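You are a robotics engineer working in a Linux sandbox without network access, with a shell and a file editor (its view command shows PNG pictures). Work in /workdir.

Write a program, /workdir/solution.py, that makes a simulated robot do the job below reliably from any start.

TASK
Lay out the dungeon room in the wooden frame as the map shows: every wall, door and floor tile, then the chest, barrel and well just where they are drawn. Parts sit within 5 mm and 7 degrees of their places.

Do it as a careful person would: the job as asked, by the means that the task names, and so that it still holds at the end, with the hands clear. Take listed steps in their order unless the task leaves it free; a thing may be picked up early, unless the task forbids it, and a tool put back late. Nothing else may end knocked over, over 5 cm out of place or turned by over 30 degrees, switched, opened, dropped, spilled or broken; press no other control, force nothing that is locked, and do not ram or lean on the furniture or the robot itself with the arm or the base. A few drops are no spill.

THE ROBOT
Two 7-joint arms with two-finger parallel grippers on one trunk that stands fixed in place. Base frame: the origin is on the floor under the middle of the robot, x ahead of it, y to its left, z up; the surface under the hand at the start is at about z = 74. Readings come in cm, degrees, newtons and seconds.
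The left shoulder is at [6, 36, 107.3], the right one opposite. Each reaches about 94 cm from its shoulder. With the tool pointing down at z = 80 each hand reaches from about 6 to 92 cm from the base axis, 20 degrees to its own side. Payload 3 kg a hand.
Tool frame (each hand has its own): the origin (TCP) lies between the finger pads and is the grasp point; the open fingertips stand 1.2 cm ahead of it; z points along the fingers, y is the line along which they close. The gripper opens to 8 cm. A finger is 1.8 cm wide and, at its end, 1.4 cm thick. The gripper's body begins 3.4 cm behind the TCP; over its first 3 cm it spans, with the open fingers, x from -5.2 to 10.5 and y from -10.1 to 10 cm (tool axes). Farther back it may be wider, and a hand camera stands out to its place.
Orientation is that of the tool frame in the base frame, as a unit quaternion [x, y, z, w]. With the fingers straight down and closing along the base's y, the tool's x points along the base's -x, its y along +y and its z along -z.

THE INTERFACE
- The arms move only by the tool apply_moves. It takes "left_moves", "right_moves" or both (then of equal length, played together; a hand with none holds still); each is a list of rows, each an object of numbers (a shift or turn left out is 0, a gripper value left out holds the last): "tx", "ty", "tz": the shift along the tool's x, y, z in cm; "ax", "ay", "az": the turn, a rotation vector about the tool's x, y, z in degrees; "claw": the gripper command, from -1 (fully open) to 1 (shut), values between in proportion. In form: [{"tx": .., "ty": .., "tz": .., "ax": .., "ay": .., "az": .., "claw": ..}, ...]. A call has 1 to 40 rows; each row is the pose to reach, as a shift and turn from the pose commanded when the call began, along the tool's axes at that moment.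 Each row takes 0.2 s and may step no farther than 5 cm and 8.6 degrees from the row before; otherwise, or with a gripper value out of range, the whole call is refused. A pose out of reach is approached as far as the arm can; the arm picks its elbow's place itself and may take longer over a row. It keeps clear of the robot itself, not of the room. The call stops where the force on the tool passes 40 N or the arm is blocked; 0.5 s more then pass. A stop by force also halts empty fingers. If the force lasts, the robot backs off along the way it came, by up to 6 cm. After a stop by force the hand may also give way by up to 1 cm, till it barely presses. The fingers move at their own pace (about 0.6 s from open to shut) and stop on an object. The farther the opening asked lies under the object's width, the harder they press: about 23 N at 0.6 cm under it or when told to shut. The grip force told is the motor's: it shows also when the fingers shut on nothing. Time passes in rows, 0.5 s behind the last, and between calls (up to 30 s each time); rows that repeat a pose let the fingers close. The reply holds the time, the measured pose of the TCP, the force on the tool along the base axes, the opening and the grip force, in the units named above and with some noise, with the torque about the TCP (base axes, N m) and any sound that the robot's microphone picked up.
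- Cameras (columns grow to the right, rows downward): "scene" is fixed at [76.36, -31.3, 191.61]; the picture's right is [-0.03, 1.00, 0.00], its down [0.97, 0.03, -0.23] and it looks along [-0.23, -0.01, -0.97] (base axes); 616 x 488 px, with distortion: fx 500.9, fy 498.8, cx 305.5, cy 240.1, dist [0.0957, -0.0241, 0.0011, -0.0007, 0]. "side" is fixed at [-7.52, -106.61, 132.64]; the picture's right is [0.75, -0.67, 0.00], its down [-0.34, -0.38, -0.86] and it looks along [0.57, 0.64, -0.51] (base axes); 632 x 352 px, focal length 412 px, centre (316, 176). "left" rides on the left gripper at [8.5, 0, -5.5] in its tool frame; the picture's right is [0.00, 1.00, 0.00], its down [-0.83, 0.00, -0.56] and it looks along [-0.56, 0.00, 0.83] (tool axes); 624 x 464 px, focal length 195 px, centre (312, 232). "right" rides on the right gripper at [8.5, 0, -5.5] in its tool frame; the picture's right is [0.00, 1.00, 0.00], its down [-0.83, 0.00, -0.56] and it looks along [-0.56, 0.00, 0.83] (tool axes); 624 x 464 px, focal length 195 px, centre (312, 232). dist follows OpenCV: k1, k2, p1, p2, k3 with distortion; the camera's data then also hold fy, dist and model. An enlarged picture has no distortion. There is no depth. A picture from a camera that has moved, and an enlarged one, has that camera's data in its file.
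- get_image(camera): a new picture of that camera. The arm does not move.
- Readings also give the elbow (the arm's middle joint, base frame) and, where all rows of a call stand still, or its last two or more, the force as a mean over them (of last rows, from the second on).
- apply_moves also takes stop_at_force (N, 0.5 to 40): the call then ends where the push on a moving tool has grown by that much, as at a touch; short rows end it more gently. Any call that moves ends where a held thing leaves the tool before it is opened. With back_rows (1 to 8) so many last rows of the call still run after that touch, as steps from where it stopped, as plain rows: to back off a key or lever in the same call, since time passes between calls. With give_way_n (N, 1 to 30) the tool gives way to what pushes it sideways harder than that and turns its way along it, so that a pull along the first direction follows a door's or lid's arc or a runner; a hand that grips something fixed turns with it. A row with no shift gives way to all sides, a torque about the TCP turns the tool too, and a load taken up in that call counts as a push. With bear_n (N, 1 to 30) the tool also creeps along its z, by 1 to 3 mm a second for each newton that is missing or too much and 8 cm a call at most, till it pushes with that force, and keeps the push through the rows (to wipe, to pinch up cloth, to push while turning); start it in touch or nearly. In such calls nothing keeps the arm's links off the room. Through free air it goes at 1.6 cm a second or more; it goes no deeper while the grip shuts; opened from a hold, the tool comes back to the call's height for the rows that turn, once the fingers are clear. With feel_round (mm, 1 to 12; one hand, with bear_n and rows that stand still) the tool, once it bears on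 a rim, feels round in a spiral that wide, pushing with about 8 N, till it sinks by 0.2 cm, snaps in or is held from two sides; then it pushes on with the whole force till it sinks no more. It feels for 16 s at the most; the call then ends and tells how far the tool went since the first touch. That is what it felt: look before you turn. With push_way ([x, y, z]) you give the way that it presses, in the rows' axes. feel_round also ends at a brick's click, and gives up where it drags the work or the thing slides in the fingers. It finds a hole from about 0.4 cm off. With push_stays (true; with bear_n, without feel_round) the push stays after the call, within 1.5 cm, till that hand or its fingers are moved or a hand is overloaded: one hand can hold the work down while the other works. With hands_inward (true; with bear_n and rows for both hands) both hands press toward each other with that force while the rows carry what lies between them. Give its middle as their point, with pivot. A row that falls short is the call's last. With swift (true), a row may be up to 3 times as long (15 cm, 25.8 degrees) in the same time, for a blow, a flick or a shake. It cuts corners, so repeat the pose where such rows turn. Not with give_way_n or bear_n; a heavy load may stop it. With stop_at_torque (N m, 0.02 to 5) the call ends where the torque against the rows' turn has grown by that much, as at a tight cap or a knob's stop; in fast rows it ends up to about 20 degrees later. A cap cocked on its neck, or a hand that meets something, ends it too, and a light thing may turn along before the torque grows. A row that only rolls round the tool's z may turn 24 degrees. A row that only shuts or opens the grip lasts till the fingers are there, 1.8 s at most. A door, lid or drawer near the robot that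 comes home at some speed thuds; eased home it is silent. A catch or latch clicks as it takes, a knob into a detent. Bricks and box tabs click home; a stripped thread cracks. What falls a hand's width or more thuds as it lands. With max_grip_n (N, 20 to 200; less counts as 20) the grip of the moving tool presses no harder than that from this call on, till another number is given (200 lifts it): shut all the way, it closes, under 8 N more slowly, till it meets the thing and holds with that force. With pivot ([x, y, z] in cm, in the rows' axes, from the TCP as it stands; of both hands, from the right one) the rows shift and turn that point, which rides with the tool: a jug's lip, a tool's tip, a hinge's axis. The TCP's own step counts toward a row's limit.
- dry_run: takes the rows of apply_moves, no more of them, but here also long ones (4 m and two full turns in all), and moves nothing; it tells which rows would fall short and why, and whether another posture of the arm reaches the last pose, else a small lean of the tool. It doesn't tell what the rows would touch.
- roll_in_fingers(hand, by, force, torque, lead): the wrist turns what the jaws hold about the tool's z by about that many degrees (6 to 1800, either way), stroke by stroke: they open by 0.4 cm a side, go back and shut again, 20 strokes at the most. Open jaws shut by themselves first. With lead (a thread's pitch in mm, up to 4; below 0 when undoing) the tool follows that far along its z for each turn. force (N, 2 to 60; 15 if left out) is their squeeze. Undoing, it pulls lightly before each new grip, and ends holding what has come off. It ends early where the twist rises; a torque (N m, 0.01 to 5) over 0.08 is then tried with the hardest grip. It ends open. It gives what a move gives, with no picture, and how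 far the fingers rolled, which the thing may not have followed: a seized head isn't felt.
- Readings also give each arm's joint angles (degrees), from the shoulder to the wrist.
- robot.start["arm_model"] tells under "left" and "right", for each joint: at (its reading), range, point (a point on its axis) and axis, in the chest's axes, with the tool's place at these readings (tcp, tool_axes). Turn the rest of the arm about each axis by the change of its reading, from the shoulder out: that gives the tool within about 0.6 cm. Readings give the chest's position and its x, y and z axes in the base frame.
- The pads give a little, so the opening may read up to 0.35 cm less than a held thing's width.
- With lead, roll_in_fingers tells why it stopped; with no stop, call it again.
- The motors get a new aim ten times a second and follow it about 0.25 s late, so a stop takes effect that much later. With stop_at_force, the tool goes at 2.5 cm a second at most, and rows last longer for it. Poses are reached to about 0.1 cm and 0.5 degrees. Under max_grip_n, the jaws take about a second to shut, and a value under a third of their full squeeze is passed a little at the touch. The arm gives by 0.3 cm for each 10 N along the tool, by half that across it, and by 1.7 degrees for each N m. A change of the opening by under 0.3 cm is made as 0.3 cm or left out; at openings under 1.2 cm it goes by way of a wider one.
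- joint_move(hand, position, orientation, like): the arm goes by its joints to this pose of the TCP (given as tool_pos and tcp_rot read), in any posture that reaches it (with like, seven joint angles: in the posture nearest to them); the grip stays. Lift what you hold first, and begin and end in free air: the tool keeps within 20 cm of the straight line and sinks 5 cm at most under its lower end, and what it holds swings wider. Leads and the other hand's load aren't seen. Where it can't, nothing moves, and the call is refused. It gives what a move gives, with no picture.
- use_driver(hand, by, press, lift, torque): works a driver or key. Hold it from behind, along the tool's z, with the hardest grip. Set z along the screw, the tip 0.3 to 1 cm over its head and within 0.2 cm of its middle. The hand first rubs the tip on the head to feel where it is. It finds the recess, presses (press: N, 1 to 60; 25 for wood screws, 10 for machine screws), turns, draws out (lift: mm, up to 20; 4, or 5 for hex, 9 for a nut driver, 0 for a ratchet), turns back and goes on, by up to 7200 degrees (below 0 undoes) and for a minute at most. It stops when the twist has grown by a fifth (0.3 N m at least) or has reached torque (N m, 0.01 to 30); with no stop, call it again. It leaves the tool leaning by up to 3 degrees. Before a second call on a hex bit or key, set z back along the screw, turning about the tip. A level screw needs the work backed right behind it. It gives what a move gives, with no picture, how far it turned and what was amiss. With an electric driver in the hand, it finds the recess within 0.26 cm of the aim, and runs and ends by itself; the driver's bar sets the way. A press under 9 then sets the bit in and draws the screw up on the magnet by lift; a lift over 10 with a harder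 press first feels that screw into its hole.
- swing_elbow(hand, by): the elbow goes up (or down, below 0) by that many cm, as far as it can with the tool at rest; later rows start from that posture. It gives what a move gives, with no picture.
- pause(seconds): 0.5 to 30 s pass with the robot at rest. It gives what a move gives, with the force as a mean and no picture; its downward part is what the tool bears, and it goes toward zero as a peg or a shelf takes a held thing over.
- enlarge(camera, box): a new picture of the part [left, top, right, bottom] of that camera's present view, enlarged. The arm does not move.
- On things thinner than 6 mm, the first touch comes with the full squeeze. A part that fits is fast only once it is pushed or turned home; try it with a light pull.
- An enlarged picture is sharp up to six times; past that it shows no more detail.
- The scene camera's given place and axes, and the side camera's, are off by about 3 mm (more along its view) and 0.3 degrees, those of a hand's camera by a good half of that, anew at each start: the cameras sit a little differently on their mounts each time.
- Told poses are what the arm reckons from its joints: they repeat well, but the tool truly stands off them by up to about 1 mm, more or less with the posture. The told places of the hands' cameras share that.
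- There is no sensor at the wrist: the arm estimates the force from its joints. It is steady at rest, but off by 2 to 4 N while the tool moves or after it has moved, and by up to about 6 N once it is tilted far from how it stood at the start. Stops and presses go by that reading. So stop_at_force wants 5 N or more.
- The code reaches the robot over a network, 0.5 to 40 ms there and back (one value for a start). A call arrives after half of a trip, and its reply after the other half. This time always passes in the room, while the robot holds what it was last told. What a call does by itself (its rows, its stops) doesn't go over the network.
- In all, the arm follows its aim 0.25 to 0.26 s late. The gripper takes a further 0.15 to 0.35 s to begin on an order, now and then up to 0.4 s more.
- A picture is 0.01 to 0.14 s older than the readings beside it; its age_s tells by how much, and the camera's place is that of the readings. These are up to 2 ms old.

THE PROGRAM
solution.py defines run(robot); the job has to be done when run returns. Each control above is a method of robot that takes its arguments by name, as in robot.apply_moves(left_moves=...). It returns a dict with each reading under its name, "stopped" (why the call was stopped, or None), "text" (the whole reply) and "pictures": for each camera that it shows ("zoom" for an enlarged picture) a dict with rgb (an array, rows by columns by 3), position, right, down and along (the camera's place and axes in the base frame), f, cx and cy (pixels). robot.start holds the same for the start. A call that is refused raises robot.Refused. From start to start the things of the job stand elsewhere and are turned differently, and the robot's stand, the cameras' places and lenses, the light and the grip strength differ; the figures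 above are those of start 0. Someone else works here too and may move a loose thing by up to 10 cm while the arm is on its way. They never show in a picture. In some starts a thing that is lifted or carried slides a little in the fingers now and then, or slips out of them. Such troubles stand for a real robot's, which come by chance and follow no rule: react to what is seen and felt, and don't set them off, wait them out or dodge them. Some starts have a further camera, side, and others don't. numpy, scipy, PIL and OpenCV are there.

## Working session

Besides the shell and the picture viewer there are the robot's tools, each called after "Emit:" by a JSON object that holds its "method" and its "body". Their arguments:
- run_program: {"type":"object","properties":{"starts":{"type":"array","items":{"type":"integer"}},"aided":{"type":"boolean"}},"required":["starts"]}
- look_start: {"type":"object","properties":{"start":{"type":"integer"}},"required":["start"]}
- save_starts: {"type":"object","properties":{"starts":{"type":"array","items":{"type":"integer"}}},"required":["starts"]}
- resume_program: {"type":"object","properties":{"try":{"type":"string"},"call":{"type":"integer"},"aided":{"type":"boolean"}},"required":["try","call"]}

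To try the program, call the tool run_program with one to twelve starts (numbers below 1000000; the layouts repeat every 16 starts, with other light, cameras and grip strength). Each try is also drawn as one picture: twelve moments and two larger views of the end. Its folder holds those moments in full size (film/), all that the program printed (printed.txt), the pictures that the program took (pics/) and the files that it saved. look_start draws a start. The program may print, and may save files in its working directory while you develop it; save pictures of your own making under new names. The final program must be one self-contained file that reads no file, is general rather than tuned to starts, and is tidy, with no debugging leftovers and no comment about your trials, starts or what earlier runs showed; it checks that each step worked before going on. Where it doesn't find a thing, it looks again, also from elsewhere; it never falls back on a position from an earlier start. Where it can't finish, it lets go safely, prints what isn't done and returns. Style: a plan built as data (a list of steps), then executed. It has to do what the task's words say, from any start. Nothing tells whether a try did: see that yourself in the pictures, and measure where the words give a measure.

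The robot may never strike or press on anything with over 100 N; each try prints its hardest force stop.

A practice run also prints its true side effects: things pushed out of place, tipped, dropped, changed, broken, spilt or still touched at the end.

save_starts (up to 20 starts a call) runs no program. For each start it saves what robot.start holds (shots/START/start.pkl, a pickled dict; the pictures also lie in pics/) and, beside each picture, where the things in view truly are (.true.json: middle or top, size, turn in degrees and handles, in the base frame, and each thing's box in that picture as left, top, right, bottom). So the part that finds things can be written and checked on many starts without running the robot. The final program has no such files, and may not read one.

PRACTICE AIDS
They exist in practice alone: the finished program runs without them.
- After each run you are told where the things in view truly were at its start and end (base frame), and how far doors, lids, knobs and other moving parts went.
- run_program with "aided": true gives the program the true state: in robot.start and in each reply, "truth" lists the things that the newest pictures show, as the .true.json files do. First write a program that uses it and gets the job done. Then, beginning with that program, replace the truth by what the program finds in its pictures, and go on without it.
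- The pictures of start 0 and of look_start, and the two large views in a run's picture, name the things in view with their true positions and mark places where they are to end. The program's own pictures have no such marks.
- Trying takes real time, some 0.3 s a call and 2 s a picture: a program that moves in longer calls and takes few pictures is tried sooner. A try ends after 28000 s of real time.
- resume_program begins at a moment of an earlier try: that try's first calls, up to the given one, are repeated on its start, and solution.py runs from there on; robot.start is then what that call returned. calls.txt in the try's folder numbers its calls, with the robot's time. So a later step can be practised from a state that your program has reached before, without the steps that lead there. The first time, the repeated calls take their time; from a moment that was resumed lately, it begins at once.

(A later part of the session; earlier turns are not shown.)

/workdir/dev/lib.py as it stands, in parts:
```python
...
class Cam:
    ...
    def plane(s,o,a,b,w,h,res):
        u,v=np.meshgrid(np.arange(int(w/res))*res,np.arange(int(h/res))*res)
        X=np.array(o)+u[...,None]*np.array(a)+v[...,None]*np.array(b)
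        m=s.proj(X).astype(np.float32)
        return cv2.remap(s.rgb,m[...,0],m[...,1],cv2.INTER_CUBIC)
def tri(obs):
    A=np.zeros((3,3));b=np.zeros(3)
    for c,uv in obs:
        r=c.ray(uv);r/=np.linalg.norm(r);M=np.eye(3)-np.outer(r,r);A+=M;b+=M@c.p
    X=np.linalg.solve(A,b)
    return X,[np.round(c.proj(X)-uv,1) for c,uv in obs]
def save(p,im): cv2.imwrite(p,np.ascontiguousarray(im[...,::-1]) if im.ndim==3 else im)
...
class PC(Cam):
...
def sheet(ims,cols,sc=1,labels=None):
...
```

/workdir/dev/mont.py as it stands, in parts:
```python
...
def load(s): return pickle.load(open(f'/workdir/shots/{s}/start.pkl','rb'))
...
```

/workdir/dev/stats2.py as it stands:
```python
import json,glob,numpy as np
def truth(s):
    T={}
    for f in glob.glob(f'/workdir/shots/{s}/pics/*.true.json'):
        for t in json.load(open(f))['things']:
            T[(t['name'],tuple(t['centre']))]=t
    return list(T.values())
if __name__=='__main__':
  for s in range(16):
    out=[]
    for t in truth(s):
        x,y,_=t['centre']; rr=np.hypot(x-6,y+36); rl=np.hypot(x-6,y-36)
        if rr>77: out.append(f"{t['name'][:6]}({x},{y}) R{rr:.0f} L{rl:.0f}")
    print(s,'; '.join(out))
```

View /workdir/dev/a.png

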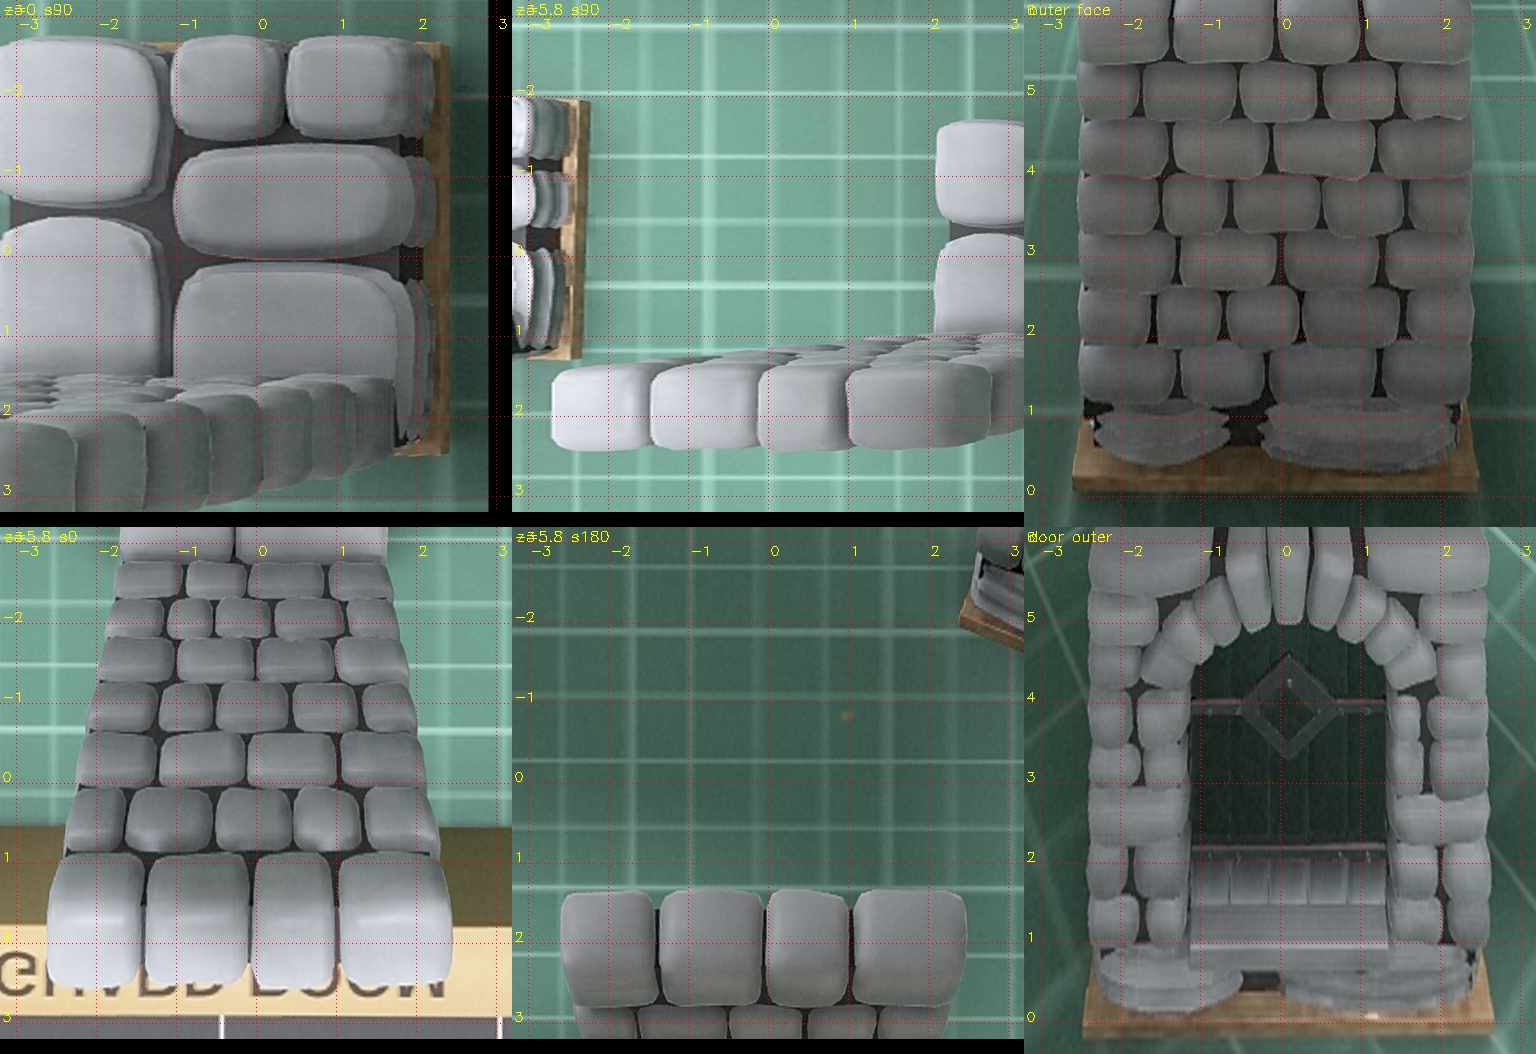

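```bash
cd /workdir; cat > dev/t5.py <<'E'
import numpy as np; np.set_printoptions(suppress=True,linewidth=200)
import sys; sys.path.insert(0,'dev')
from lib import *
from stats2 import truth
from scipy.spatial.transform import Rotation as Rot
# map geometry from calibrated close views
L=pickle.load(open('runs/004_start0/log.pkl','rb')); q=np.load('dev/cal0.npy')[8:]
def corr(c):
    d=PC(c.d); d.p=c.p+c.R.T@q[:3]; d.R=Rot.from_rotvec(q[3:]).as_matrix().T@c.R; d.cx-=.5; d.cy-=.5; return d
m1,m2,m3=[corr(PC(L[i]['pic'])) for i in (24,25,26)]
def snap(c,uv):
    g=cv2.cvtColor(c.rgb,cv2.COLOR_RGB2GRAY).astype(np.float32); p=np.float32([[uv]]); cv2.cornerSubPix(g,p,(4,4),(-1,-1),(3,30,.01)); return p[0,0]
pts=dict(sq_br=[(251,89),(329,120),(212,141)],sq_bl=[(577,88),(545,172),(491,81)],sq_tr=[(259,388),(282,392),(268,394)],b_br=[(36,49),(146,38),(74,140)],b_bl=[(611,46),(565,148),(518,30)])
X={}
for k,v in pts.items():
    X[k],e=tri([(c,snap(c,uv)) for c,uv in zip((m1,m2,m3),v)]); print(k,X[k].round(2),e)
a=X['sq_br']-X['sq_bl']; b=X['sq_tr']-X['sq_br']; print(np.linalg.norm(a),np.linalg.norm(b),np.degrees(np.arcsin(b[2]/np.linalg.norm(b))))
a/=np.linalg.norm(a); b/=np.linalg.norm(b); o=(X['sq_bl']+X['sq_tr'])/2
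print('centre',o,[( round((X[k]-o)@a,2),round((X[k]-o)@b,2),round((X[k]-o)@np.cross(a,b),2)) for k in X])
im=m3.plane(o-17*a+17*b,a,-b,46,34,0.04).copy()
for k in range(-15,30,5):
    im[::4,int((k+17)/.04)]=(255,0,0)
    if k<17: im[int((17-k)/.04),::4]=(255,0,0)
save('dev/a.png',im)
for s in range(16):
    d=pickle.load(open(f'shots/{s}/start.pkl','rb')); c=PC(d['pictures']['right'])
    im=c.plane((30,-70,75.57),(1,0,0),(0,1,0),60,70,.1).astype(np.float32)+4
    tan=((im[...,0]/im[...,2]>1.4)&(im[...,0]/im[...,1]>1.05)&(im[...,0]>60)).astype(np.uint8)
    n,lab,st,_=cv2.connectedComponentsWithStats(tan); k=1+st[1:,4].argmax()
    (x,y),(w,h),an=cv2.minAreaRect(np.argwhere(lab==k)[:,::-1].astype(np.float32)); an=(an+45)%90-45
    F=np.array([30+x*.1,-70+y*.1]); R=Rot.from_euler('z',an,degrees=True).as_matrix()
    im=c.plane(np.r_[F,74.2]+R@[12,-40,0],R[:,0],R[:,1],14,80,.1).astype(np.float32)+4
    wh=(im.min(2)>100)&(im[...,1]/im[...,0]<1.15)
    wh=cv2.morphologyEx(wh.astype(np.uint8),cv2.MORPH_OPEN,np.ones((7,7)))>0
    first=np.where(wh.any(1),wh.argmax(1),999)*.1; ys=np.where(first<np.min(first)+2.0)[0]
    P=(np.array([t['centre'][:2] for t in truth(s)])-F)@R[:2,:2]
    print(s,F.round(1),round(w*.1,1),round(h*.1,1),round(an,1),'gap',first[ys[10]].round(1),first[ys[-10]].round(1),'v',ys[0]*.1-40,round(ys[-1]*.1-40,1),'pieces u',P[:,0].min().round(),P[:,0].max().round(),'v',P[:,1].min().round(),P[:,1].max().round(),'cheb',abs(P).max(1).min().round(1))
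E
python3 dev/t5.py
```

```text
sq_br [ 78.01 -36.69  77.16] [array([-0.1,  0. ]), array([0. , 0.3]), array([-0. , -0.2])]
sq_bl [ 77.8  -12.57  77.11] [array([-0.5,  0.1]), array([0.3, 0.1]), array([ 0.2, -0.1])]
sq_tr [ 90.16 -36.55  98.  ] [array([-0.2,  0.1]), array([ 0.1, -0. ]), array([0.1, 0. ])]
b_br [ 76.7  -52.51  74.63] [array([-0.7,  0.2]), array([0.3, 0.7]), array([ 0. , -0.5])]
b_bl [ 76.28 -10.39  74.55] [array([-0.2, -0. ]), array([ 0.2, -0.2]), array([0.2, 0.4])]
24.120770969443697 24.122943554820132 59.75554964641875
centre [ 83.9783547  -24.55982026  87.55802762] [(np.float64(12.05), np.float64(-12.06), np.float64(-0.0)), (np.float64(-12.07), np.float64(-12.07), np.float64(-0.0)), (np.float64(12.07), np.float64(12.07), np.float64(-0.0)), (np.float64(27.85), np.float64(-15.0), np.float64(-0.04)), (np.float64(-14.26), np.float64(-15.04), np.float64(0.01))]
0 [ 60.8 -36.9] 23.8 24.1 0.0 gap 1.6 1.7 v -28.9 29.3 pieces u -30.0 16.0 v -36.0 48.0 cheb 18.0
1 [ 66.  -37.1] 24.0 25.1 0.0 gap 0.4 0.0 v -26.9 39.9 pieces u -29.0 11.0 v -46.0 40.0 cheb 18.3
2 [ 61.  -36.9] 23.8 23.7 0.0 gap 0.0 0.0 v -11.299999999999997 23.2 pieces u -25.0 21.0 v -50.0 45.0 cheb 17.4
3 [ 60.8 -31.9] 24.1 24.1 0.0 gap 0.0 0.7 v -27.7 39.2 pieces u -21.0 23.0 v -42.0 42.0 cheb 15.6
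4 [ 61.  -37.2] 24.3 24.3 0.0 gap 0.0 0.0 v -31.1 9.4 pieces u -26.0 20.0 v -47.0 46.0 cheb 16.8
5 [ 66.  -37.2] 23.8 24.1 0.0 gap 0.9 0.0 v -12.099999999999998 23.5 pieces u -26.0 20.0 v -44.0 47.0 cheb 17.5
6 [ 60.3 -37.4] 24.7 24.1 0.0 gap 1.1 0.0 v -37.8 37.9 pieces u -31.0 30.0 v -45.0 36.0 cheb 20.2
7 [ 61.2 -37.2] 24.5 24.8 -0.3 gap 0.0 1.1 v -39.5 29.4 pieces u -29.0 22.0 v -36.0 44.0 cheb 17.2
8 [ 61.1 -36.9] 24.1 24.6 -0.3 gap 0.0 0.0 v -21.099999999999998 34.1 pieces u -24.0 28.0 v -50.0 49.0 cheb 16.4
9 [ 61. -37.] 24.2 24.3 0.0 gap 1.9 0.0 v -33.9 31.3 pieces u -32.0 20.0 v -46.0 46.0 cheb 15.1
10 [ 61.1 -36.9] 23.8 23.8 0.0 gap 1.9 0.2 v -23.4 32.0 pieces u -30.0 14.0 v -47.0 43.0 cheb 15.9
11 [ 61.  -37.1] 24.2 24.1 0.0 gap 0.0 1.8 v -37.8 25.6 pieces u -23.0 21.0 v -45.0 37.0 cheb 15.8
12 [ 61.1 -37.2] 24.4 24.1 0.0 gap 0.0 0.6 v -11.599999999999998 5.2 pieces u -26.0 26.0 v -45.0 43.0 cheb 17.8
13 [ 61.  -37.1] 24.2 24.0 0.0 gap 0.2 0.0 v -24.2 28.4 pieces u -28.0 24.0 v -37.0 46.0 cheb 16.1
14 [ 61. -32.] 24.3 24.3 0.0 gap 0.2 0.2 v -28.799999999999997 -26.9 pieces u -24.0 20.0 v -38.0 45.0 cheb 14.9
15 [ 60.8 -37.2] 24.5 24.1 0.0 gap 0.0 0.2 v -32.6 34.9 pieces u -28.0 18.0 v -45.0 43.0 cheb 15.5
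```

View /workdir/dev/a.png

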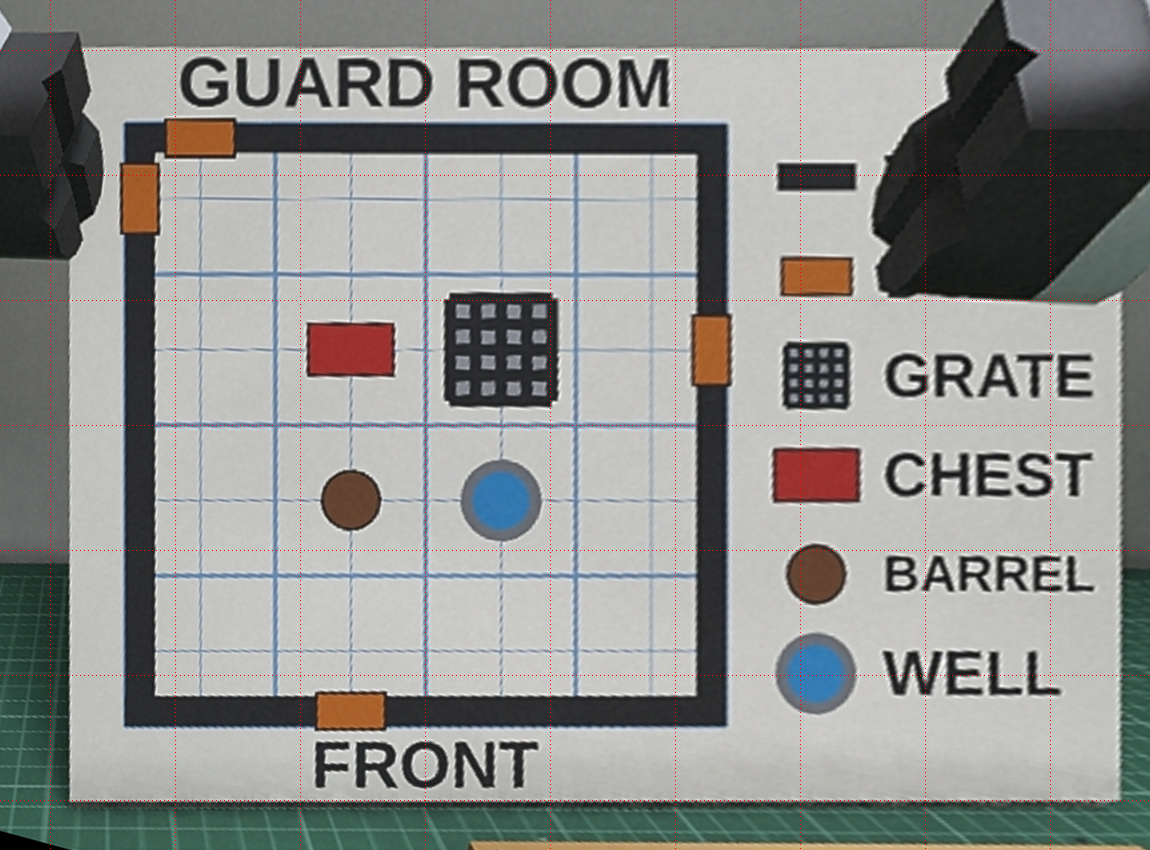

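```bash
cd /workdir; python3 - <<'E'
import sys; sys.path.insert(0,'dev')
from lib import *
ims=[];lab=[]
for s,c in ((0,'left'),(12,'left'),(7,'left'),(5,'side'),(6,'side'),(9,'side')):
    d=pickle.load(open(f'shots/{s}/start.pkl','rb')); p=d['pictures'][c]; ims.append((255*(p['rgb']/255.)**.6).astype(np.uint8)[:390]); lab.append(f"{s} {c} {p['position']}")
save('dev/a.png',sheet(ims,3,1,lab))
E
```

```text
(no output)
```

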